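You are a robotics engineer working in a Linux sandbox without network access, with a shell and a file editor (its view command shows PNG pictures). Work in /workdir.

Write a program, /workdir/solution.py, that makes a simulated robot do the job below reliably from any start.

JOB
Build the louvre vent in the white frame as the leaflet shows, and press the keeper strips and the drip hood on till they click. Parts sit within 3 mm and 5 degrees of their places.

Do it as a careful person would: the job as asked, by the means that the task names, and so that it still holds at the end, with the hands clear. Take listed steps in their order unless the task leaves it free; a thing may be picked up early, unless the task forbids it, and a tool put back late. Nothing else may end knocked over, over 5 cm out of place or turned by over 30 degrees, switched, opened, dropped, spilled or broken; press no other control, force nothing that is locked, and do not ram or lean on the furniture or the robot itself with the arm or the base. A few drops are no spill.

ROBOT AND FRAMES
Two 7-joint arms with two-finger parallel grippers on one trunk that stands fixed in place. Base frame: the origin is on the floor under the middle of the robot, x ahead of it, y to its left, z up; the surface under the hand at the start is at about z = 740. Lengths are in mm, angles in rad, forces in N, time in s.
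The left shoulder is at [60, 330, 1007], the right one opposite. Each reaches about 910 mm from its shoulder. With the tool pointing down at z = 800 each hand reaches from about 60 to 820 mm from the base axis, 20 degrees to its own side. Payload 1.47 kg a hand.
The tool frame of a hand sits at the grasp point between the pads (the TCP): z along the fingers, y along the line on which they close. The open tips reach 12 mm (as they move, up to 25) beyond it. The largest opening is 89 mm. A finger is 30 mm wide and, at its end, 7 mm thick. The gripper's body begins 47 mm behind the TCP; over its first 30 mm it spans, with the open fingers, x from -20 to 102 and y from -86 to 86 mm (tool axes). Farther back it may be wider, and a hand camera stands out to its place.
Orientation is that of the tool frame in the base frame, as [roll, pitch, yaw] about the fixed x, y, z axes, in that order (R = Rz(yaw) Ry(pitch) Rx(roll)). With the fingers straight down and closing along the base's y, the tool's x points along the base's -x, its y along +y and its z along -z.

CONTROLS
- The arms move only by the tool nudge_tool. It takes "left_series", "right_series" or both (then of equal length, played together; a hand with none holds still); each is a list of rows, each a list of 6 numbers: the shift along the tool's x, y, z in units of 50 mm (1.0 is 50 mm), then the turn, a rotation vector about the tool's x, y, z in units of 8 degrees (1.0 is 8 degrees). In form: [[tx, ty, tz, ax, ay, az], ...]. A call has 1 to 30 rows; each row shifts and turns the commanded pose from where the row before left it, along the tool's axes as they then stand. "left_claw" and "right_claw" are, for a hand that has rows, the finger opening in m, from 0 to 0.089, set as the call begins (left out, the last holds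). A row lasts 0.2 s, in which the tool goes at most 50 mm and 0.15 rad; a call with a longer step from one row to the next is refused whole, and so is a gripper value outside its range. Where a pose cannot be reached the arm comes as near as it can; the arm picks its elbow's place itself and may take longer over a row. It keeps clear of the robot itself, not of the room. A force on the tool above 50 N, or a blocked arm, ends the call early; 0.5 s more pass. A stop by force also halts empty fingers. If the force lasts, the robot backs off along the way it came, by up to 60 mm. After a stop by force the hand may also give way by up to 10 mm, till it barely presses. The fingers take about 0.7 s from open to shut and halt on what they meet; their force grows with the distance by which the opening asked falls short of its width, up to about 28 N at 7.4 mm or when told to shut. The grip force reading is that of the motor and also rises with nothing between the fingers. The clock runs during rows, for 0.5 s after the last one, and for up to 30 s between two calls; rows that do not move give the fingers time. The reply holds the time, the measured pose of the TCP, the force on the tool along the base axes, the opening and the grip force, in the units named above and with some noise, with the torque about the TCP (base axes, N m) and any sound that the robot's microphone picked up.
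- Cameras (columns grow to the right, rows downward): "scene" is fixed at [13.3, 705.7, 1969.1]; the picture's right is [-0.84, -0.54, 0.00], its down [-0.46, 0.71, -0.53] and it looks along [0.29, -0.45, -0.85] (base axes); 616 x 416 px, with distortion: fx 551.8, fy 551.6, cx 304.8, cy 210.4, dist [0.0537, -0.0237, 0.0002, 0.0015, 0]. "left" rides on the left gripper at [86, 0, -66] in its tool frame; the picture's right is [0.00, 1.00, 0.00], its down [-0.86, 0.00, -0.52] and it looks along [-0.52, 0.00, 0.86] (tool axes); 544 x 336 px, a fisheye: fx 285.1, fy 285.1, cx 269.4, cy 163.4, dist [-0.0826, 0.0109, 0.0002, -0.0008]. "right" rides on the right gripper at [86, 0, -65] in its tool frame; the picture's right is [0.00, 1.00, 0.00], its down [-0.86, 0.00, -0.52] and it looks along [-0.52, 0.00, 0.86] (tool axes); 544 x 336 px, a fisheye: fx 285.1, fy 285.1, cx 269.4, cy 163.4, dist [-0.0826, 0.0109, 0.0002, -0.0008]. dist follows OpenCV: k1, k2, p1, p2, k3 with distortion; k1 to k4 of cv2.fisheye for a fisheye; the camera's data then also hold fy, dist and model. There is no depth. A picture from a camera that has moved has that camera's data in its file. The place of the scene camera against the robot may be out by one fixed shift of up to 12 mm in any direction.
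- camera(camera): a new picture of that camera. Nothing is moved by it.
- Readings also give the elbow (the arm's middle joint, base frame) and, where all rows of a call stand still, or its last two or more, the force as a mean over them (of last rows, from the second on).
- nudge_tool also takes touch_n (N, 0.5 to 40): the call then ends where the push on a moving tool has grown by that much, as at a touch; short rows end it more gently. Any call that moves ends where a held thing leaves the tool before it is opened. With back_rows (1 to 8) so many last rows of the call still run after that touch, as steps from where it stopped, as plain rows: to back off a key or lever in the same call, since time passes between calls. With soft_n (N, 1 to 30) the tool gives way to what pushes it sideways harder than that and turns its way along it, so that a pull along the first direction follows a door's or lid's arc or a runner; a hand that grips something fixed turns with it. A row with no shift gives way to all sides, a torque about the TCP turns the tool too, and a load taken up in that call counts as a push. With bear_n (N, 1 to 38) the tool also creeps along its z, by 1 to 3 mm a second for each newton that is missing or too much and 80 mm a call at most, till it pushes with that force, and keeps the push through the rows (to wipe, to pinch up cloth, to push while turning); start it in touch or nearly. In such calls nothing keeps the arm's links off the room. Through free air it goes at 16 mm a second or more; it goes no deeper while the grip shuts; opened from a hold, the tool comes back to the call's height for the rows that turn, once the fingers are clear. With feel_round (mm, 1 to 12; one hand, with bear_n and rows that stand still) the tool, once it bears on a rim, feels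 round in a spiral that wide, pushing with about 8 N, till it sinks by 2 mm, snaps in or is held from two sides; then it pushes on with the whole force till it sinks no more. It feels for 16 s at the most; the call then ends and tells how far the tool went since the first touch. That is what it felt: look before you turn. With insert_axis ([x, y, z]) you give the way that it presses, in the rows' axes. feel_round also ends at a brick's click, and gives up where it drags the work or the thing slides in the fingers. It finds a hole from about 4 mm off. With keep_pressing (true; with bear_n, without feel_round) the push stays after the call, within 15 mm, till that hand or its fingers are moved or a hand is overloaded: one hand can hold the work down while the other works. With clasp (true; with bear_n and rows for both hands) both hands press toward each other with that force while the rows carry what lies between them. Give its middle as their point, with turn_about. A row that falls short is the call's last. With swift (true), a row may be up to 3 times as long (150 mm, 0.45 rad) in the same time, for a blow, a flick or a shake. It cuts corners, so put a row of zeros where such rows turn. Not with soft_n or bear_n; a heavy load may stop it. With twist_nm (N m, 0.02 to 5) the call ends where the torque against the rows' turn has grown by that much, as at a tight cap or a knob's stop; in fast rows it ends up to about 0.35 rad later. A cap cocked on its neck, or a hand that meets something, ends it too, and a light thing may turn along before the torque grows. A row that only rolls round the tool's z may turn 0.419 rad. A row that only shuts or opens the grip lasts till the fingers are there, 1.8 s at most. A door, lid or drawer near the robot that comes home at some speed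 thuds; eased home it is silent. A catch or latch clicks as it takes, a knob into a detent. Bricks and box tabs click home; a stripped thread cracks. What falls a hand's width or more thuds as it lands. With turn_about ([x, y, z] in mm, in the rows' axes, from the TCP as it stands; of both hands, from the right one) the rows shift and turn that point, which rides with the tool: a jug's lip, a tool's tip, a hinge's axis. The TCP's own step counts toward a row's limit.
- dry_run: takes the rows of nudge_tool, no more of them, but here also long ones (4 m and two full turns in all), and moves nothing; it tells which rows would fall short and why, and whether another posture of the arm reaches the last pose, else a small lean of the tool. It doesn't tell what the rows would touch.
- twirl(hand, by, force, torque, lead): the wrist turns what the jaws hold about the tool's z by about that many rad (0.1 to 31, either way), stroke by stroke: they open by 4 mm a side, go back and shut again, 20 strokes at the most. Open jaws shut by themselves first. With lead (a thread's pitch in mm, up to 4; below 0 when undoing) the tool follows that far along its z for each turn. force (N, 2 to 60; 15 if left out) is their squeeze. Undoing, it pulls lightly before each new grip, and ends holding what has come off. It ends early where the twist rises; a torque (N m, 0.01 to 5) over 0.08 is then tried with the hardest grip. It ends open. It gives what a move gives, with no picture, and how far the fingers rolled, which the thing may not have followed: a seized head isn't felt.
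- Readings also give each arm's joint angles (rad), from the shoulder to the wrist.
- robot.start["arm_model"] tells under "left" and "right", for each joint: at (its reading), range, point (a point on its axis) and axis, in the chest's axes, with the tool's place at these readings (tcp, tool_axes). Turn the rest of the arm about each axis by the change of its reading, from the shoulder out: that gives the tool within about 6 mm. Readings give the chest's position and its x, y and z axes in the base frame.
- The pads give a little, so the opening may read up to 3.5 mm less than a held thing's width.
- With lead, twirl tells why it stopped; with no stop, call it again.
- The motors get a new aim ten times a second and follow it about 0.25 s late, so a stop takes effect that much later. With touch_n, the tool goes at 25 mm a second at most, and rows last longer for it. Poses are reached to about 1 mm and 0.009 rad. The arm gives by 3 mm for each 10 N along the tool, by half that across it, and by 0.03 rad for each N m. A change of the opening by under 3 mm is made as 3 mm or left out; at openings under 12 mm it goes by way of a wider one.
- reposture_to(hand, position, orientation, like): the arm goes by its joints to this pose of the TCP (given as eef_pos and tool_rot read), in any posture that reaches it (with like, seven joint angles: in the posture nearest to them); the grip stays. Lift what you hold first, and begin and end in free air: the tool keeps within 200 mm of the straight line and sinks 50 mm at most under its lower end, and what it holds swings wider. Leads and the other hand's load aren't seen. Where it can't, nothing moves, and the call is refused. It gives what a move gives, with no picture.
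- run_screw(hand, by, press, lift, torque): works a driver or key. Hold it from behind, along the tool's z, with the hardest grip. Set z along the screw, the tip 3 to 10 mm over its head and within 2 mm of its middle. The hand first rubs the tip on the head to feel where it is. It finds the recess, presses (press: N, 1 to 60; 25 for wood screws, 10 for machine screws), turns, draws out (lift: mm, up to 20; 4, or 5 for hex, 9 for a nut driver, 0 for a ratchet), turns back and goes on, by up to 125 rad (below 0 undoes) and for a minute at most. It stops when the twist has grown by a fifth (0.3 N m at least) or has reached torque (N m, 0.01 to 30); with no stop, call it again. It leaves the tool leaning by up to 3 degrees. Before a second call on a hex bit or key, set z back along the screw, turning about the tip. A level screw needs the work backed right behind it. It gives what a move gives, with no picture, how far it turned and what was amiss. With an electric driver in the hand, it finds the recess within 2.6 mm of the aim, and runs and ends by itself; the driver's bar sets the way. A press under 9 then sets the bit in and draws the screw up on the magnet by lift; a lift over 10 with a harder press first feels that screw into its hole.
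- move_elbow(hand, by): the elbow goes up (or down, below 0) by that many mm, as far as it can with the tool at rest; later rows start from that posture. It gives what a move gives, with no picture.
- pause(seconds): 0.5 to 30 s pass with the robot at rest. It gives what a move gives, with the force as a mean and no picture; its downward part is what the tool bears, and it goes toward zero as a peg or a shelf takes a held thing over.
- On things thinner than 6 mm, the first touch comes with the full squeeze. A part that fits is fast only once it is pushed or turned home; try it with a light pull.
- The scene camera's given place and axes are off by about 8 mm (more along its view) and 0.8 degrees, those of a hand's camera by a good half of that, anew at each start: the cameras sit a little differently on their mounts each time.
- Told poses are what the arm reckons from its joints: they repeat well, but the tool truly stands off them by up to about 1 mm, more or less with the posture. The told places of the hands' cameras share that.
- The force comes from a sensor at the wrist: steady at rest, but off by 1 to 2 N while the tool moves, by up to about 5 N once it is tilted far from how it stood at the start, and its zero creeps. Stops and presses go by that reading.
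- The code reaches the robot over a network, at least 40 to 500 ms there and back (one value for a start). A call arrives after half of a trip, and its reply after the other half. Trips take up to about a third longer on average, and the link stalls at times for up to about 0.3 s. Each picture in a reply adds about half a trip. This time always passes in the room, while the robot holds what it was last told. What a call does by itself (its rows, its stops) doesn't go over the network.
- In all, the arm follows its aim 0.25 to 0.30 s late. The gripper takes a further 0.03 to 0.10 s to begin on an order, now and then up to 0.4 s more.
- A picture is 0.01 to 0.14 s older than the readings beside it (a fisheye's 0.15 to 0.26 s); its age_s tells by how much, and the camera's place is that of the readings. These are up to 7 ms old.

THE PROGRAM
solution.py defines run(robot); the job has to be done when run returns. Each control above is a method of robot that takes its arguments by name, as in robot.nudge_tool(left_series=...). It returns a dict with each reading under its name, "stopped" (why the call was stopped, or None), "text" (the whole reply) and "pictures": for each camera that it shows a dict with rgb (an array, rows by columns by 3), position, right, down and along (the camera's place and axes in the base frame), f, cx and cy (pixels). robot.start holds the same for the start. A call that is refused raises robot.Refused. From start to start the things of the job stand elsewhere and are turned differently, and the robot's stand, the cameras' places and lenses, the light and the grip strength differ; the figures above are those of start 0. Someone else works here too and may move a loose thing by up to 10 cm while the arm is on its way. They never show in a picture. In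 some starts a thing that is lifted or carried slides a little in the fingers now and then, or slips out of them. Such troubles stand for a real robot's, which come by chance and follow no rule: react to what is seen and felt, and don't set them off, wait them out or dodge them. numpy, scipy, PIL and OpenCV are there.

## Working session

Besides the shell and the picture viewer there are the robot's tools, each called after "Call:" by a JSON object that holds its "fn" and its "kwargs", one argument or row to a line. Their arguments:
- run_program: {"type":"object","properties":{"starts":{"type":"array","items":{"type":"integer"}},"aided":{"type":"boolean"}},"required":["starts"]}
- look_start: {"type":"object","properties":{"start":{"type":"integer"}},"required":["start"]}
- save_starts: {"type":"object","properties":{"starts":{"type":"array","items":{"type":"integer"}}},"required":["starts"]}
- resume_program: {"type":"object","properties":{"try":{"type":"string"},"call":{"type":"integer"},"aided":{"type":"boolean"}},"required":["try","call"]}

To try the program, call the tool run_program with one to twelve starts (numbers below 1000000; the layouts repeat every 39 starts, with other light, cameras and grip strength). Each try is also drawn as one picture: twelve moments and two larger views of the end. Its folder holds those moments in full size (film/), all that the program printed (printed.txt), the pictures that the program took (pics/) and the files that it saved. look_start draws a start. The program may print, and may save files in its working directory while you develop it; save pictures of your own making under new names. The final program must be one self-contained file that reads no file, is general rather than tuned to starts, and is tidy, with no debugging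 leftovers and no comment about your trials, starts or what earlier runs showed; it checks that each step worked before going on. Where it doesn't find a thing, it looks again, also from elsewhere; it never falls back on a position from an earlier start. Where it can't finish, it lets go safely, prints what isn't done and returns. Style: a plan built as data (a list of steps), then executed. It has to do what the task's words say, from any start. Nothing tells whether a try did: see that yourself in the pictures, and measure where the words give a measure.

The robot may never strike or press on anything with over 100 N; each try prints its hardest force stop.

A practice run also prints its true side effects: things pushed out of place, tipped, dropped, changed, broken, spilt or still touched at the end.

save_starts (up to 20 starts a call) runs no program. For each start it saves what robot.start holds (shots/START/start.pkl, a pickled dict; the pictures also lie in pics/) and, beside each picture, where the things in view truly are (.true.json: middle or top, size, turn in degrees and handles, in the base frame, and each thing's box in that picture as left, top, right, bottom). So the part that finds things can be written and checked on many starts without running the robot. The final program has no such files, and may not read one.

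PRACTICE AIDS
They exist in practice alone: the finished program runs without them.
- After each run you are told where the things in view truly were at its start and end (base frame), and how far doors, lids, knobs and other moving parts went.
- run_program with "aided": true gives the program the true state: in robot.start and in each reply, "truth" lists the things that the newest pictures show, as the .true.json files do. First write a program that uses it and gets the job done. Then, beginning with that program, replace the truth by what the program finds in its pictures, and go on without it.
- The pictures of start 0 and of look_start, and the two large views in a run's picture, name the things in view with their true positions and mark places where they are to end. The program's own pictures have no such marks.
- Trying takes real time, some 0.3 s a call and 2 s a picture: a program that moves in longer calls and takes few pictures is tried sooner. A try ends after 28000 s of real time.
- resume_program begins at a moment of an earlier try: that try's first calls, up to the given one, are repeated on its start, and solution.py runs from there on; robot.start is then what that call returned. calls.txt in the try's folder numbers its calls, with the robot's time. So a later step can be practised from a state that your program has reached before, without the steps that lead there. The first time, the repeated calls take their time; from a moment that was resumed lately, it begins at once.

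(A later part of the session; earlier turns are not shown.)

```bash
cd /workdir; ls; wc -l dev/*.py; cat dev/lib0.py dev/kin0.py dev/arm0.py
```

```text
dev
pics
runs
shots
solution.py
start0
tmp
    1 dev/all0.py
   59 dev/arm0.py
   13 dev/crop.py
   17 dev/e1.py
   27 dev/e10.py
   36 dev/e11.py
   28 dev/e12.py
   29 dev/e2.py
   23 dev/e3.py
   14 dev/e4.py
   19 dev/e5.py
   21 dev/e6.py
   28 dev/e7.py
   20 dev/e8.py
   38 dev/e9.py
  169 dev/fit0.py
   73 dev/kin0.py
   60 dev/lib0.py
   15 dev/mont.py
   19 dev/pv.py
   12 dev/show.py
   16 dev/vis0.py
  737 total
import numpy as np, math, pickle, os
from scipy.spatial.transform import Rotation as Rot
np.set_printoptions(precision=2, suppress=True, linewidth=160)
def rz(a): return Rot.from_euler('z',a,degrees=True).as_matrix()
def ry(a): return Rot.from_euler('y',a,degrees=True).as_matrix()
def rx(a): return Rot.from_euler('x',a,degrees=True).as_matrix()
DOWN=np.diag([-1.,1.,-1.])
class Bot:
    def __init__(s,robot):
        s.r=robot; s.last=dict(robot.start); s.n=0
    def upd(s,rep):
        s.last.update(rep); s.n+=1
        ex=[l for l in rep['text'].split('\n') if l.strip() and not l.startswith(('left_','right_','time_s','chest','left joints','right joints','stopped in row','stops so far'))]
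        if ex: print('      TEXT',rep['time_s'],ex)
        return rep
    def pose(s,h):
        return np.array(s.last[h+'_eef_pos'],float), Rot.from_euler('xyz',s.last[h+'_tool_rot']).as_matrix()
    def rows(s,p0,R0,p1,R1,step=45,turn=0.14,nmin=1):
        rv=Rot.from_matrix(R0.T@R1).as_rotvec()
        n=max(nmin,int(math.ceil(np.linalg.norm(p1-p0)/step)),int(math.ceil(np.linalg.norm(rv)/turn)))
        out=[];R=R0
        dR=Rot.from_rotvec(rv/n).as_matrix()
        for i in range(n):
            out.append([float(v) for v in list(R.T@(p1-p0)/n/50)+list(rv/n/math.radians(8))])
            R=R@dR
        return out
    def go(s,h,p,R=None,claw=None,step=45,turn=0.14,still=0,quiet=False,**kw):
        p0,R0=s.pose(h)
        if R is None: R=R0
        p=np.array(p,float)
        rows=s.rows(p0,R0,p,R,step,turn)+[[0.]*6]*still
        while rows:
            a={h+'_series':rows[:30]}; rows=rows[30:]
            if claw is not None: a[h+'_claw']=claw/1000
            rep=s.upd(s.r.nudge_tool(**a,**kw))
            if rep['stopped']: break
        p1,R1=s.pose(h)
        if not quiet: print(h,'go',p,'err',p1-p,'rot',np.degrees(Rot.from_matrix(R1@R.T).as_rotvec()),'F',rep[h+'_ft_force'],'gap',rep[h+'_finger_gap'],rep['stopped'],'t',rep['time_s'])
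        return rep
    def claw(s,h,mm,n=1):
        rep=s.upd(s.r.nudge_tool(**{h+'_series':[[0.]*6]*n,h+'_claw':mm/1000}))
        print(h,'claw',mm,'gap',rep[h+'_finger_gap'],'grip',rep[h+'_grip_force'],'F',rep[h+'_ft_force'],rep['stopped'])
        return rep
    def pic(s,c):
        rep=s.r.camera(camera=c); s.last.update({k:v for k,v in rep.items() if k!='pictures'})
        return rep['pictures'][c]
CAM=np.array([86,0,-65.5])
def look(b,h,tgt,az,el,d,claw=None):
    """camera looks along azimuth az (0=+x), el degrees below level"""
    R=rz(az)@ry(-(58.9-el))@DOWN
    al=R@np.array([-0.516,0,0.8566])
    cam=np.array(tgt,float)-al*d
    p=cam-R@CAM
    p0,R0=b.pose(h)
    zs=max(p[2],p0[2],900)
    if p0[2]<zs-1: b.go(h,[p0[0],p0[1],zs],quiet=True)
    b.go(h,[p[0],p[1],zs],R,quiet=True,claw=claw)
    b.go(h,p,R,still=1)
    print('   j',b.last[h+'_joint angles'])
    return b.pic(h)
UPPER=np.array([52.5,0,293.]); FORE=np.array([-77.5,0,342.5]); WRIST=np.array([-76.,0,97.]); TOOL=149.8
LO=np.array([-3.054,-2.024,-3.054,-0.052,-3.054,-1.658,-3.054]); HI=np.array([3.054,2.059,3.054,3.159,3.054,3.106,3.054])
SH={'left':np.array([60,330,1007.]),'right':np.array([60,-330,1007.])}
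SG={'left':np.array([-1,1,-1,1,-1,1,-1.]),'right':np.ones(7)}
def Rz(a):
    a=np.asarray(a,float);c,s,o,z=np.cos(a),np.sin(a),np.ones_like(a),np.zeros_like(a)
    return np.stack([c,-s,z,s,c,z,z,z,o],-1).reshape(a.shape+(3,3))
def Ry(a):
    a=np.asarray(a,float);c,s,o,z=np.cos(a),np.sin(a),np.ones_like(a),np.zeros_like(a)
    return np.stack([c,z,s,z,o,z,-s,z,c],-1).reshape(a.shape+(3,3))
def fk(h,q):
    q=np.asarray(q,float)*SG[h]
    R3=Rz(q[...,0])@Ry(q[...,1])@Rz(q[...,2]); E=SH[h]+R3@UPPER
    R4=R3@Ry(q[...,3]); W=E+R4@FORE
    R6=R4@Rz(q[...,4])@Ry(q[...,5]); R=R6@Rz(q[...,6]+np.pi)
    return W+R6@WRIST+R[...,2]*TOOL,R,E,W
def wrap(a): return (a+np.pi)%(2*np.pi)-np.pi
def ik_all(h,p,R,n=240):
    q7=np.linspace(-3.05,3.05,n)
    R6=R@Rz(-q7-np.pi); d=p-R[:,2]*TOOL-R6@WRIST-SH[h]
    a,b=np.linalg.norm(UPPER),np.linalg.norm(FORE)
    c=((d**2).sum(1)-a*a-b*b)/(2*a*b)
    q4=math.atan2(UPPER[0],UPPER[2])-math.atan2(FORE[0],FORE[2])+np.arccos(np.clip(c,-1,1))
    d4=Ry(-q4)@UPPER+FORE; d6=np.einsum('nji,nj->ni',R6,d)
    s5=-d6[:,1]/d4[:,0]; ok=(abs(c)<1)&(abs(s5)<1)
    q7,R6,q4,d4,d6,s5=[v[ok] for v in (q7,R6,q4,d4,d6,s5)]
    out=[]
    for q5 in (np.arcsin(s5),wrap(np.pi-np.arcsin(s5))):
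        q6=wrap(np.arctan2(np.cos(q5)*d4[:,0],d4[:,2])-np.arctan2(d6[:,0],d6[:,2]))
        R3=R6@Ry(-q6)@Rz(-q5)@Ry(-q4)
        for s in (1,-1):
            q2=s*np.arccos(np.clip(R3[:,2,2],-1,1))
            q1=np.arctan2(s*R3[:,1,2],s*R3[:,0,2]); q3=np.arctan2(s*R3[:,2,1],-s*R3[:,2,0])
            out.append(np.stack([q1,q2,q3,q4,q5,q6,q7],1))
    q=np.concatenate(out)*SG[h]
    return q[((q>LO)&(q<HI)).all(1)]
def cost(h,q):
    _,_,E,W=fk(h,q)
    m=np.minimum(q-LO,HI-q)
    return (np.maximum(0,0.5-m)**2).sum(-1)*20+0.3*q[...,2]**2+0.3*q[...,4]**2+0.1*q[...,0]**2+(np.maximum(0,1200-E[...,2])/150)**2+3*np.maximum(0,0.9-q[...,3])
def best(h,p,R):
    q=ik_all(h,np.asarray(p,float),R)
    if not len(q): return None
    return q[np.argmin(cost(h,q))]
def repo(b,h,p,R,q=None):
    if q is None: q=best(h,p,R)
    if q is None: print('NO IK',p); return None
    t=b.last['time_s']
    try:
        rep=b.upd(b.r.reposture_to(hand=h,position=[float(v) for v in p],orientation=[float(v) for v in Rot.from_matrix(R).as_euler('xyz')],like=[float(v) for v in q]))
    except b.r.Refused as e:
        print('refused',p,q,e); return None
    p1,R1=b.pose(h)
    print(h,'repo',np.array(p),'err',p1-p,'rot',np.degrees(Rot.from_matrix(R1@R.T).as_rotvec()),'q',q,'dq',np.array(rep[h+'_joint angles'])-q,rep['stopped'],'dt %.1f'%(rep['time_s']-t))
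    return rep
def view(b,h,tgt,az,el,d,roll=0):
    R=rz(az)@ry(-(58.9-el))@DOWN
    al=R@np.array([-0.516,0,0.8566])
    R=Rot.from_rotvec(al*math.radians(roll)).as_matrix()@R
    p=np.array(tgt,float)-al*d-R@CAM
    p0,R0=b.pose(h)
    up=np.array([0,0,max(0,930-p[2])])
    q=best(h,p,R)
    if q is None: print('NOIK',tgt,az,el); return
    if p0[2]<925: b.go(h,[p0[0],p0[1],930],quiet=True)
    qs=ik_all(h,p+up,R)
    if not len(qs): print('NOIK2'); return
    if repo(b,h,p+up,R,qs[np.argmin(((qs-q)**2).sum(1))]) is None: return
    if up[2]>0: b.go(h,p,R,quiet=True)
    b.upd(b.r.pause(seconds=0.8))
    pic=b.pic(h)
    b.views.append(dict(h=h,pic=pic,pose=b.pose(h),q=b.last[h+'_joint angles'],tag=(tgt,az,el,d),gap=b.last[h+'_finger_gap']))
Bot.views=[]
def shift(x=0.,y=0.,z=0.):
    T=np.eye(4); T[:3,3]=x,y,z; return T
def turn(axis,deg):
    T=np.eye(4); T[:3,:3]=Rot.from_euler(axis,deg,degrees=True).as_matrix(); return T
inv=np.linalg.inv
TDOWN=turn('y',180)
def tip(gap): return 12+math.sqrt(55**2-(35.465-(89-gap)/2)**2)-42.04
class Arm:
    def __init__(s,b,h): s.b=b; s.h=h; s.aim=s.pose
    @property
    def pose(s):
        p,R=s.b.pose(s.h); T=np.eye(4); T[:3,:3]=R; T[:3,3]=p; return T
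    def rd(s,k): return np.array(s.b.last[s.h+'_'+k])
    def err(s,T=None):
        T=s.aim if T is None else T; P=s.pose
        return np.r_[P[:3,3]-T[:3,3],np.degrees(Rot.from_matrix(P[:3,:3]@T[:3,:3].T).as_rotvec())]
    def say(s,tag,rep,T=None):
        txt=[l for l in rep['text'].split('\n') if 'sound' in l.lower() or 'click' in l.lower() or 'thud' in l.lower() or 'hear' in l.lower()]
        print(s.h[0],tag,'p',s.pose[:3,3],'e',s.err(T),'F',s.rd('ft_force'),'M',s.rd('torque'),'g',s.rd('finger_gap'),s.rd('grip_force'),(rep['stopped'] or '')[:70],txt or '')
    def go(s,T,claw=None,step=40,rot=0.12,still=0,tag=None,**kw):
        A=s.aim; rows=s.b.rows(A[:3,3],A[:3,:3],T[:3,3],T[:3,:3],step,rot)+[[0.]*6]*still
        while rows:
            a={s.h+'_series':rows[:30]}; rows=rows[30:]
            if claw is not None: a[s.h+'_claw']=claw/1000
            rep=s.b.upd(s.b.r.nudge_tool(**a,**kw))
            if rep['stopped']: break
        s.aim=T.copy()
        if rep['stopped']:
            if "row's line" in rep['stopped']:
                d=T[:3,3]-A[:3,3]; f=np.clip((s.pose[:3,3]-A[:3,3])@d/(d@d+1e-9),0,1); s.aim[:3,3]=A[:3,3]+f*d
                s.aim[:3,:3]=A[:3,:3]@Rot.from_rotvec(f*Rot.from_matrix(A[:3,:3].T@T[:3,:3]).as_rotvec()).as_matrix()
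            else: s.aim=s.pose
        if tag: s.say(tag,rep,T)
        return rep
    def claw(s,mm,n=1,tag='claw'):
        rep=s.b.upd(s.b.r.nudge_tool(**{s.h+'_series':[[0.]*6]*n,s.h+'_claw':mm/1000}))
        if tag: s.say(tag,rep)
        return rep
    def rest(s,t=0.6,tag=None):
        rep=s.b.upd(s.b.r.pause(seconds=t))
        if tag: s.say(tag,rep)
    def jump(s,T,near=None):
        q=best(s.h,T[:3,3],T[:3,:3])
        if near is not None:
            q0=best(s.h,near[:3,3],near[:3,:3]); qs=ik_all(s.h,T[:3,3],T[:3,:3]); q=qs[np.argmin(((qs-q0)**2).sum(1))]
        rep=s.b.upd(s.b.r.reposture_to(hand=s.h,position=[float(v) for v in T[:3,3]],orientation=[float(v) for v in Rot.from_matrix(T[:3,:3]).as_euler('xyz')],like=[float(v) for v in q]))
        s.aim=T.copy()
        if rep['stopped'] or abs(s.err()).max()>2: s.say('jump',rep)
    def rise(s,z=900):
        if s.aim[2,3]<z: s.go(shift(z=z-s.aim[2,3])@s.aim)
    def over(s,T,z=900):
        s.rise(z); s.jump(shift(z=max(0,z-T[2,3]))@T,T)
    def snap(s,tag):
        s.rest(); pic=s.b.pic(s.h); o='left' if s.h=='right' else 'right'
        s.b.views.append(dict(h=s.h,pic=pic,pose=s.b.pose(s.h),tag=tag,gap=s.b.last[s.h+'_finger_gap'],other=s.b.pose(o),ogap=s.b.last[o+'_finger_gap']))
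        pickle.dump(s.b.views,open('views.pkl','wb'))
    def watch(s,tgt,az,el,d):
        R=rz(az)@ry(-(58.9-el))@DOWN; al=R@np.array([-0.516,0,0.8566]); T=np.eye(4); T[:3,:3]=R; T[:3,3]=np.array(tgt,float)-al*d-R@CAM
        s.over(T); s.go(T)
```

```bash
cd /workdir; cat dev/vis0.py dev/pv.py dev/fit0.py dev/all0.py dev/e12.py dev/show.py
```

```text
import cv2
def project(c,P):
    X=(P-c['position'])@np.array([c['right'],c['down'],c['along']]).T
    r=np.hypot(X[...,0],X[...,1])+1e-12; t=np.arctan2(r,X[...,2]); k=c['dist']; t2=t*t
    s=t*(1+t2*(k[0]+t2*(k[1]+t2*(k[2]+t2*k[3]))))/r
    return np.stack([c['cx']+c['f']*s*X[...,0],c['cy']+c['fy']*s*X[...,1]],-1)
def rays(c,uv):
    uv=np.asarray(uv,float); x=(uv[...,0]-c['cx'])/c['f']; y=(uv[...,1]-c['cy'])/c['fy']; d=np.hypot(x,y)+1e-12; t=d.copy(); k=c['dist']
    for i in range(12):
        t2=t*t; t=d/(1+t2*(k[0]+t2*(k[1]+t2*(k[2]+t2*k[3]))))
    X=np.stack([np.sin(t)*x/d,np.sin(t)*y/d,np.cos(t)],-1)
    return X@np.array([c['right'],c['down'],c['along']])
def plane_view(c,o,u,v,w,h,s):
    g=np.array(o,float)+np.arange(w)[None,:,None]*np.array(u)/s+np.arange(h)[:,None,None]*np.array(v)/s
    uv=project(c,g).astype(np.float32)
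    return cv2.remap(c['rgb'],uv[...,0],uv[...,1],cv2.INTER_CUBIC)
def grid(img,o1,o2,s,step,d1=1,d2=1,gam=1.0):
    img=(255*(img/255.)**gam).astype(np.uint8).copy(); h,w=img.shape[:2]
    for k in range(-2000,2000,step):
        x=int(round((k-o1)*s*d1)); y=int(round((k-o2)*s*d2))
        if 0<=x<w: cv2.line(img,(x,0),(x,8),(255,255,0),1); cv2.putText(img,str(k),(x-10,20),0,0.35,(255,255,0),1)
        if 0<=y<h: cv2.line(img,(0,y),(8,y),(255,255,0),1); cv2.putText(img,str(k),(10,y+4),0,0.35,(255,255,0),1)
    for k in range(-2000,2000,step):
        for m in range(-2000,2000,step):
            x=int(round((k-o1)*s*d1)); y=int(round((m-o2)*s*d2))
            if 0<=x<w and 0<=y<h: img[y,x]=(255,0,255)
    return img
def save(name,img): cv2.imwrite(name,np.ascontiguousarray(img[...,::-1]))
def stack(rows):
    rows=[[r] if not isinstance(r,list) else r for r in rows]
    out=[]
    for r in rows:
        H=max(m.shape[0] for m in r); out.append(np.hstack([np.pad(m,((0,H-m.shape[0]),(0,2),(0,0))) for m in r]))
    W=max(m.shape[1] for m in out)
    return np.vstack([np.pad(m,((0,2),(0,W-m.shape[1]),(0,0))) for m in out])
from scipy.optimize import least_squares
from scipy import ndimage
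def prism(poly,axis,a,b):
    """convex polygon in the two other axes (in order), extruded along axis"""
    poly=np.array(poly,float); o=[i for i in range(3) if i!=axis]; n=len(poly)
    V=np.zeros((2,n,3)); V[:,:,o]=poly; V[0,:,axis]=a; V[1,:,axis]=b
    E=np.concatenate([np.stack([V[k],np.roll(V[k],-1,0)],1) for k in (0,1)]+[np.stack([V[0],V[1]],1)])
    ax=np.eye(3)[axis]; c=V.reshape(-1,3).mean(0)
    N=np.vstack([np.cross(np.roll(V[0],-1,0)-V[0],ax),ax,ax]); N/=np.linalg.norm(N,axis=1)[:,None]
    P=np.vstack([V[0],V[0,0],V[1,0]]); N*=np.sign(((P-c)*N).sum(1))[:,None]
    return E,N,(N*P).sum(1)
def box(x0,x1,y0,y1,z0,z1): return prism([(x0,y0),(x1,y0),(x1,y1),(x0,y1)],2,z0,z1)
def inside(solids,P):
    r=np.zeros(P.shape[:-1],bool)
    for _,N,d in solids: r|=(P@N.T<=d+1e-6).all(-1)
    return r
def sample_ids(solids,step):
    E=np.concatenate([s[0] for s in solids]); ids=[];ts=[]
    for i,(a,b) in enumerate(E):
        L=np.linalg.norm(b-a)
        if L<5: continue
        n=max(1,int((L-4)/step)); t=(2+(np.arange(n)+.5)/n*(L-4))/L
        ids+= [i]*n; ts+=list(t)
    ids=np.array(ids);ts=np.array(ts)
    P,T=samples(solids,ids,ts)
    u=np.cross(T,[0.3,0.5,0.81]);u/=np.linalg.norm(u,axis=1)[:,None];v=np.cross(T,u);a=np.arange(36)*np.pi/18+0.01
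    f=inside(solids,P[:,None]+0.1*(u[:,None]*np.cos(a)[None,:,None]+v[:,None]*np.sin(a)[None,:,None])).mean(1)
    ok=(f>0.02)&(f<0.98)&(abs(f-.5)>0.04)
    ids,ts,P=ids[ok],ts[ok],P[ok]
    _,k=np.unique(np.round(P,1),axis=0,return_index=True)
    return ids[k],ts[k]
def samples(solids,ids,ts):
    E=np.concatenate([s[0] for s in solids])[ids]; D=E[:,1]-E[:,0]
    return E[:,0]+D*ts[:,None],D/np.linalg.norm(D,axis=1)[:,None]
def hidden(solids,P,C):
    D=C-P; L=np.linalg.norm(D,axis=1); D=D/L[:,None]; r=np.zeros(len(P),bool)
    for _,N,d in solids:
        den=D@N.T; num=d-0.03-P@N.T; den=np.where(abs(den)<1e-9,1e-9,den); t=num/den
        t0=np.where(den<0,t,-1e9).max(1); t1=np.where(den>0,t,1e9).min(1)
        r|=(np.maximum(t0,0.0)<np.minimum(t1,L))
    return r
def cam_of(v,m,mode='cam'):
    c=dict(v['pic'])
    if mode=='cam':
        A=np.array([c['right'],c['down'],c['along']]).T; p=np.array(c['position'])
    else:
        p,R=v['pose']; A=R@np.array([[0,1,0],[-0.8566,0,-0.5159],[-0.5159,0,0.8566]]).T; p=p+R@np.array([86.5,0,-66.4])
    c['position']=p+A@m[:3]; A=A@Rot.from_rotvec(m[3:6]/200).as_matrix()
    c['right'],c['down'],c['along']=A.T
    if len(m)>6: c['f']=c['f']*(1+m[6]/200); c['fy']=c['fy']*(1+m[6]/200)
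    if len(m)>7: c['cx']=c['cx']+m[7]; c['cy']=c['cy']+m[8]
    return c
def finger_mask(img):
    m=np.zeros(img.shape[:2],np.uint8)
    for poly in ([(146,218),(172,218),(186,262),(176,336),(60,336),(75,300),(115,270)],[(368,216),(396,216),(425,270),(470,300),(490,336),(368,336),(354,262)]):
        cv2.fillPoly(m,[np.array(poly)],1)
    m=cv2.dilate(m,np.ones((25,25),np.uint8))
    yy,xx=np.mgrid[:336,:544]; m[np.hypot(xx-269.4,yy-163.4)>268]=1
    m[:4]=1;m[-4:]=1;m[:,:4]=1;m[:,-4:]=1
    return m>0
GAM=2.2
def profiles(img,uv,n,r):
    s=np.arange(-r-1,r+1.01,0.5); t=np.stack([-n[:,1],n[:,0]],1); acc=0
    for k in (-1.5,-.5,.5,1.5):
        g=(uv[:,None]+n[:,None]*s[None,:,None]+t[:,None]*k).astype(np.float32)
        acc=acc+cv2.remap(img,g[...,0],g[...,1],cv2.INTER_CUBIC)/4
    g=np.linalg.norm(acc[:,4:]-acc[:,:-4]+acc[:,3:-1]-acc[:,1:-3],axis=2)/(3*1.732)
    if GAM!=1:
        lin=(np.maximum(acc,0)/255)**GAM; gl=np.linalg.norm(lin[:,4:]-lin[:,:-4]+lin[:,3:-1]-lin[:,1:-3],axis=2)/(3*1.732)
        g=gl*255/GAM/(np.maximum(acc.mean((1,2)),20)[:,None]/255)**(GAM-1)
    return s[2:-2],g
def peaks(s,g,c,sig,gmin=2.0):
    pk=np.zeros_like(g,bool); pk[:,1:-1]=(g[:,1:-1]>=g[:,:-2])&(g[:,1:-1]>g[:,2:])&(g[:,1:-1]>gmin)
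    w=np.where(pk,np.sqrt(g)*np.exp(-.5*((s[None]-c[:,None])/sig)**2),0)
    k=np.clip(w.argmax(1),1,len(s)-2); i=np.arange(len(g)); a,b,d=g[i,k-1],g[i,k],g[i,k+1]
    off=s[k]+0.5*np.clip(0.5*(a-d)/np.minimum(a-2*b+d,-1e-6),-1,1)
    return off,b,(w.max(1)>0)&(abs(off-c)<2.5*sig)
def posem(x):
    R=rz(x[3]) if len(x)<5 else rz(x[3])@ry(x[4])@rx(x[5])
    return R,np.array(x[:3])
def observe(c,solids,P,T,R,t,r,occ=()):
    C=R.T@(c['position']-t); Pw=P@R.T+t
    uv=project(c,Pw); d=project(c,Pw+T@R.T*0.5)-uv; L=np.linalg.norm(d,axis=1); n=np.stack([-d[:,1],d[:,0]],1)/(L[:,None]+1e-9)
    m=finger_mask(c['rgb']); ij=np.round(uv).astype(int); ok=(ij[:,0]>=0)&(ij[:,0]<544)&(ij[:,1]>=0)&(ij[:,1]<336)&(L>0.1)
    ok[ok]=~m[ij[ok,1],ij[ok,0]]
    ok[ok]=~hidden(solids,P[ok],C)
    if len(occ): ok[ok]=~hidden(occ,Pw[ok],c['position'])
    k=np.where(ok)[0]
    if not len(k): return k,uv[k],n[k],None,None
    s,g=profiles(c['rgb'].astype(np.float32),uv[k],n[k],r)
    return k,uv[k],n[k],s,g
def overlay(c,solids,R,t,sc=3,step=3,crop=None,gam=1):
    ids,ts=sample_ids(solids,step); P,T=samples(solids,ids,ts)
    k,uv,n,s,g=observe(c,solids,P,T,R,t,2)
    img=cv2.resize((255*(c['rgb']/255.)**gam).astype(np.uint8),None,fx=sc,fy=sc,interpolation=cv2.INTER_CUBIC)
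    for p in uv: cv2.circle(img,tuple(np.round(((p+.5)*sc-.5)*8).astype(int)),6,(255,0,255),-1,cv2.LINE_AA,3)
    if crop is None: crop=(max(0,uv[:,0].min()-10),max(0,uv[:,1].min()-10),uv[:,0].max()+10,uv[:,1].max()+10)
    x0,y0,x1,y1=[int(v*sc) for v in crop]
    return img[y0:y1,x0:x1]
def bundle(V,model,dims,free,pose,pfree,mounts,mfree,sigs,mode='cam',step=5,occ=(),verbose=True,minsep=1.5):
    dims=dict(dims); pose=np.array(pose,float); mounts={h:np.array(m,float) for h,m in mounts.items()}; hs=sorted({v['h'] for v in V})
    def unpack(x):
        d=dict(dims); d.update(zip(free,x)); p=pose.copy(); k=len(free); p[pfree]=x[k:k+len(pfree)]; k+=len(pfree); ms={}
        for h in mounts:
            ms[h]=mounts[h].copy()
            if h in hs: ms[h][mfree]=x[k:k+len(mfree)]; k+=len(mfree)
        return d,p,ms
    for sig in sigs:
        so=model(dims); ids,ts=sample_ids(so,step); P,T=samples(so,ids,ts); R,t=posem(pose); obs=[]
        for v in V:
            c=cam_of(v,mounts[v['h']],mode); k,uv,n,s,g=observe(c,so,P,T,R,t,int(2.5*sig+2),occ)
            if not len(k): continue
            off,b,ok=peaks(s,g,np.zeros(len(k)),sig)
            ok&=exclusive(uv,n,off,np.linalg.norm(P[k]@R.T+t-c['position'],axis=1),step,minsep)
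            obs.append((v,k[ok],(uv+n*off[:,None])[ok],n[ok],np.minimum(1,b[ok]/10)))
        x0=np.concatenate([[dims[k] for k in free],pose[pfree]]+[mounts[h][mfree] for h in mounts if h in hs])
        def res(x):
            d,p,ms=unpack(x); P,_=samples(model(d),ids,ts); R,t=posem(p); P=P@R.T+t
            return np.concatenate([((project(cam_of(v,ms[v['h']],mode),P[k])-q)*n).sum(1)*w for v,k,q,n,w in obs]+[(x-x0)*0.02])
        r=least_squares(res,x0,loss='cauchy',f_scale=max(0.3,sig/3),max_nfev=12,x_scale=1.0,diff_step=None)
        dims,pose,mounts=unpack(r.x); e=res(r.x)
    if verbose:
        print('n',len(e),'med',np.median(abs(e)).round(3),'pose',pose,{h:mounts[h] for h in hs}); print({k:round(float(dims[k]),2) for k in free})
        k0=0; out=[]
        for v,k,q,n,w in obs: out.append(np.median(abs(e[k0:k0+len(k)])) if len(k) else 0); k0+=len(k)
        print(np.array(out))
    return dims,pose,mounts
def frame_model(d):
    g=type('D',(),d); S=[box(-g.bx,g.bx,-g.by,g.by,0,g.bz),box(-g.rx,-g.ox,-g.ry,g.ry,g.fz,g.rz)]
    for s in (1,-1):
        S+=[box(s*g.wx,s*g.fx,-g.fy,g.fy,g.bz,g.fz),box(-g.wx,g.wx,s*g.wy,s*g.fy,g.bz,g.fz),
            box(s*g.ix,s*g.ox,-g.oy,g.oy,g.fz,g.h1 if s<0 else g.h3),box(-g.ix,g.ix,s*g.iy,s*g.oy,g.fz,g.h2)]
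    return S

def exclusive(uv,n,off,dist,step,minsep):
    d=uv[None]-uv[:,None]; a=(d*n[:,None]).sum(2); b=abs(d[...,0]*n[:,None,1]-d[...,1]*n[:,None,0])
    near=(b<(step*0.6*285/dist)[:,None])&(abs(n@n.T)>0.9); np.fill_diagonal(near,False); near&=abs(a)>0.25
    return ~(near&((abs(a-off[:,None])<abs(off)[:,None])|(abs(a)<minsep))).any(1)
def clip_poly(poly,n,d):
    out=[];n=np.array(n,float)
    for a,b in zip(poly,poly[1:]+poly[:1]):
        fa,fb=np.dot(a,n)-d,np.dot(b,n)-d
        if fa<=0: out.append(a)
        if fa*fb<0: out.append(tuple(np.array(a)+(np.array(b)-np.array(a))*fa/(fa-fb)))
    return out
def comb_model(d):
    g=type('D',(),d); a=math.radians(g.ang); u=np.array([math.cos(a),math.sin(a)]); w=np.array([-math.sin(a),math.cos(a)])
    S=[box(-g.L,g.L,-g.t,g.t,0,g.zb)]
    for k in range(8):
        poly=[(-g.L,g.zb),(g.L,g.zb),(g.L,g.H),(-g.L,g.H)]
        if k>0:
            m=np.array([g.x0+(k-1)*g.p,g.H]); poly=clip_poly(poly,-u,-(m@u+g.w/2))
            c=m+u*g.w/2-w*g.ca; n=-(u*math.cos(g.fa)-w*math.sin(g.fa)); poly=clip_poly(poly,n,c@n)
        if k<7:
            m=np.array([g.x0+k*g.p,g.H]); poly=clip_poly(poly,u,m@u-g.w/2)
            c=m-u*g.w/2-w*g.cb; n=(u*math.cos(g.fb)+w*math.sin(g.fb)); poly=clip_poly(poly,n,c@n)
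        S.append(prism(poly,1,-g.t,g.t))
    return S
def screen_model(d):
    g=type('D',(),d); S=[box(-g.m,g.m,-g.iy,g.iy,0,g.h),box(-g.tt,g.tt,-g.tl,g.tl,g.h,g.H),box(-g.ix,g.ix,-g.iy,g.iy,0,g.hm)]
    for s in (1,-1): S+=[box(s*g.ix,s*g.L,-g.W,g.W,0,g.h),box(-g.ix,g.ix,s*g.iy,s*g.W,0,g.h)]
    return S

def hood_model(d):
    g=type('D',(),d)
    return [box(-g.L,g.L,g.y0,g.y3,g.zs,g.H),box(-g.L,g.L,g.y0,g.y1,0,g.zs),box(-g.L,g.L,g.y2,g.y3,0,g.zs),
            prism([(g.y3,g.H),(g.y4,g.z4),(g.y4-1.4,g.z4-1.4),(g.y3-1.4,g.H-1.4)],0,-g.L,g.L)]
def bar_model(d):
    g=type('D',(),d); return [box(-g.L,g.L,-g.W,g.W,0,g.H)]
for f in ('lib0','kin0','vis0','pv','fit0'): exec(open(f'/workdir/dev/{f}.py').read())
def run(robot):
    b=Bot(robot); A={h:Arm(b,h) for h in ('left','right')}; things={}
    def shot(a,tag):
        a.rest(); rep=b.r.camera(camera=a.h); t=rep['truth']; t=t['things'] if isinstance(t,dict) else t
        for x in t: things[x['name'],tuple(x['centre'])]=x
        b.views.append(dict(h=a.h,pic=rep['pictures'][a.h],pose=b.pose(a.h),tag=tag,gap=b.last[a.h+'_finger_gap']))
    def cam(pos,az,fwd):
        T=turn('z',az)@turn('y',31-fwd)@TDOWN; T[:3,3]=np.array(pos)-T[:3,:3]@CAM; return T
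    park={'left':shift(300,560,1080)@turn('z',-40)@TDOWN,'right':shift(300,-560,1080)@turn('z',40)@TDOWN}
    def jump(a,T):
        if best(a.h,T[:3,3],T[:3,:3]) is None: print('noik',a.h,T[:3,3]); return False
        try: a.jump(T); return True
        except robot.Refused as e: print('refused',a.h,T[:3,3],e)
    jump(A['right'],park['right'])
    for h,ys in (('left',(430,170)),('right',(-100,-380))):
        a=A[h]
        for y in ys:
            for x,f in ((430,12),(590,28)):
                if jump(a,cam((x,y,1140),0 if abs(y)<200 else -20*np.sign(y),f)): shot(a,'survey')
        if h=='left':
            S=[t['centre'] for t in things.values() if t['name']=='louvre slat']; F=np.array([np.median([s[0] for s in S])+44.5,np.median([s[1] for s in S])-270,770])
        s=1 if h=='left' else -1
        for az,fwd,d in ((0,20,290),(-s*50,35,290),(-s*100,30,290),(s*45,25,290),(-s*80,50,300),(-s*150,5,290)):
            al=rz(az)@np.array([math.sin(math.radians(fwd)),0,-math.cos(math.radians(fwd))])
            T=cam(F-al*d,az,fwd+6)
            if jump(a,T): shot(a,'calib')
        jump(a,park[h])
    pickle.dump(b.views,open('views.pkl','wb')); pickle.dump(list(things.values()),open('things.pkl','wb'))
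import sys
exec(open('/workdir/dev/all0.py').read())
V=pickle.load(open(sys.argv[1]+'/views.pkl','rb')); cols=int(sys.argv[2]); idx=[int(a) for a in sys.argv[3:]] or range(len(V))
ims=[]
for i in idx:
    im=np.ascontiguousarray((255*(V[i]['pic']['rgb'][::-1,::-1]/255.)**0.8).astype(np.uint8))
    sc=float(os.environ.get('SC',1))
    if os.environ.get('CROP'):
        x0,y0,x1,y1=map(int,os.environ['CROP'].split(',')); im=im[y0:y1,x0:x1]
    im=cv2.resize(im,None,fx=sc,fy=sc,interpolation=cv2.INTER_CUBIC)
    cv2.putText(im,f"{i} {V[i]['h'][0]} {V[i]['tag']}",(4,14),0,0.5,(255,255,0),1); ims.append(im)
save('/workdir/tmp/a.png',stack([ims[i:i+cols] for i in range(0,len(ims),cols)]))
```

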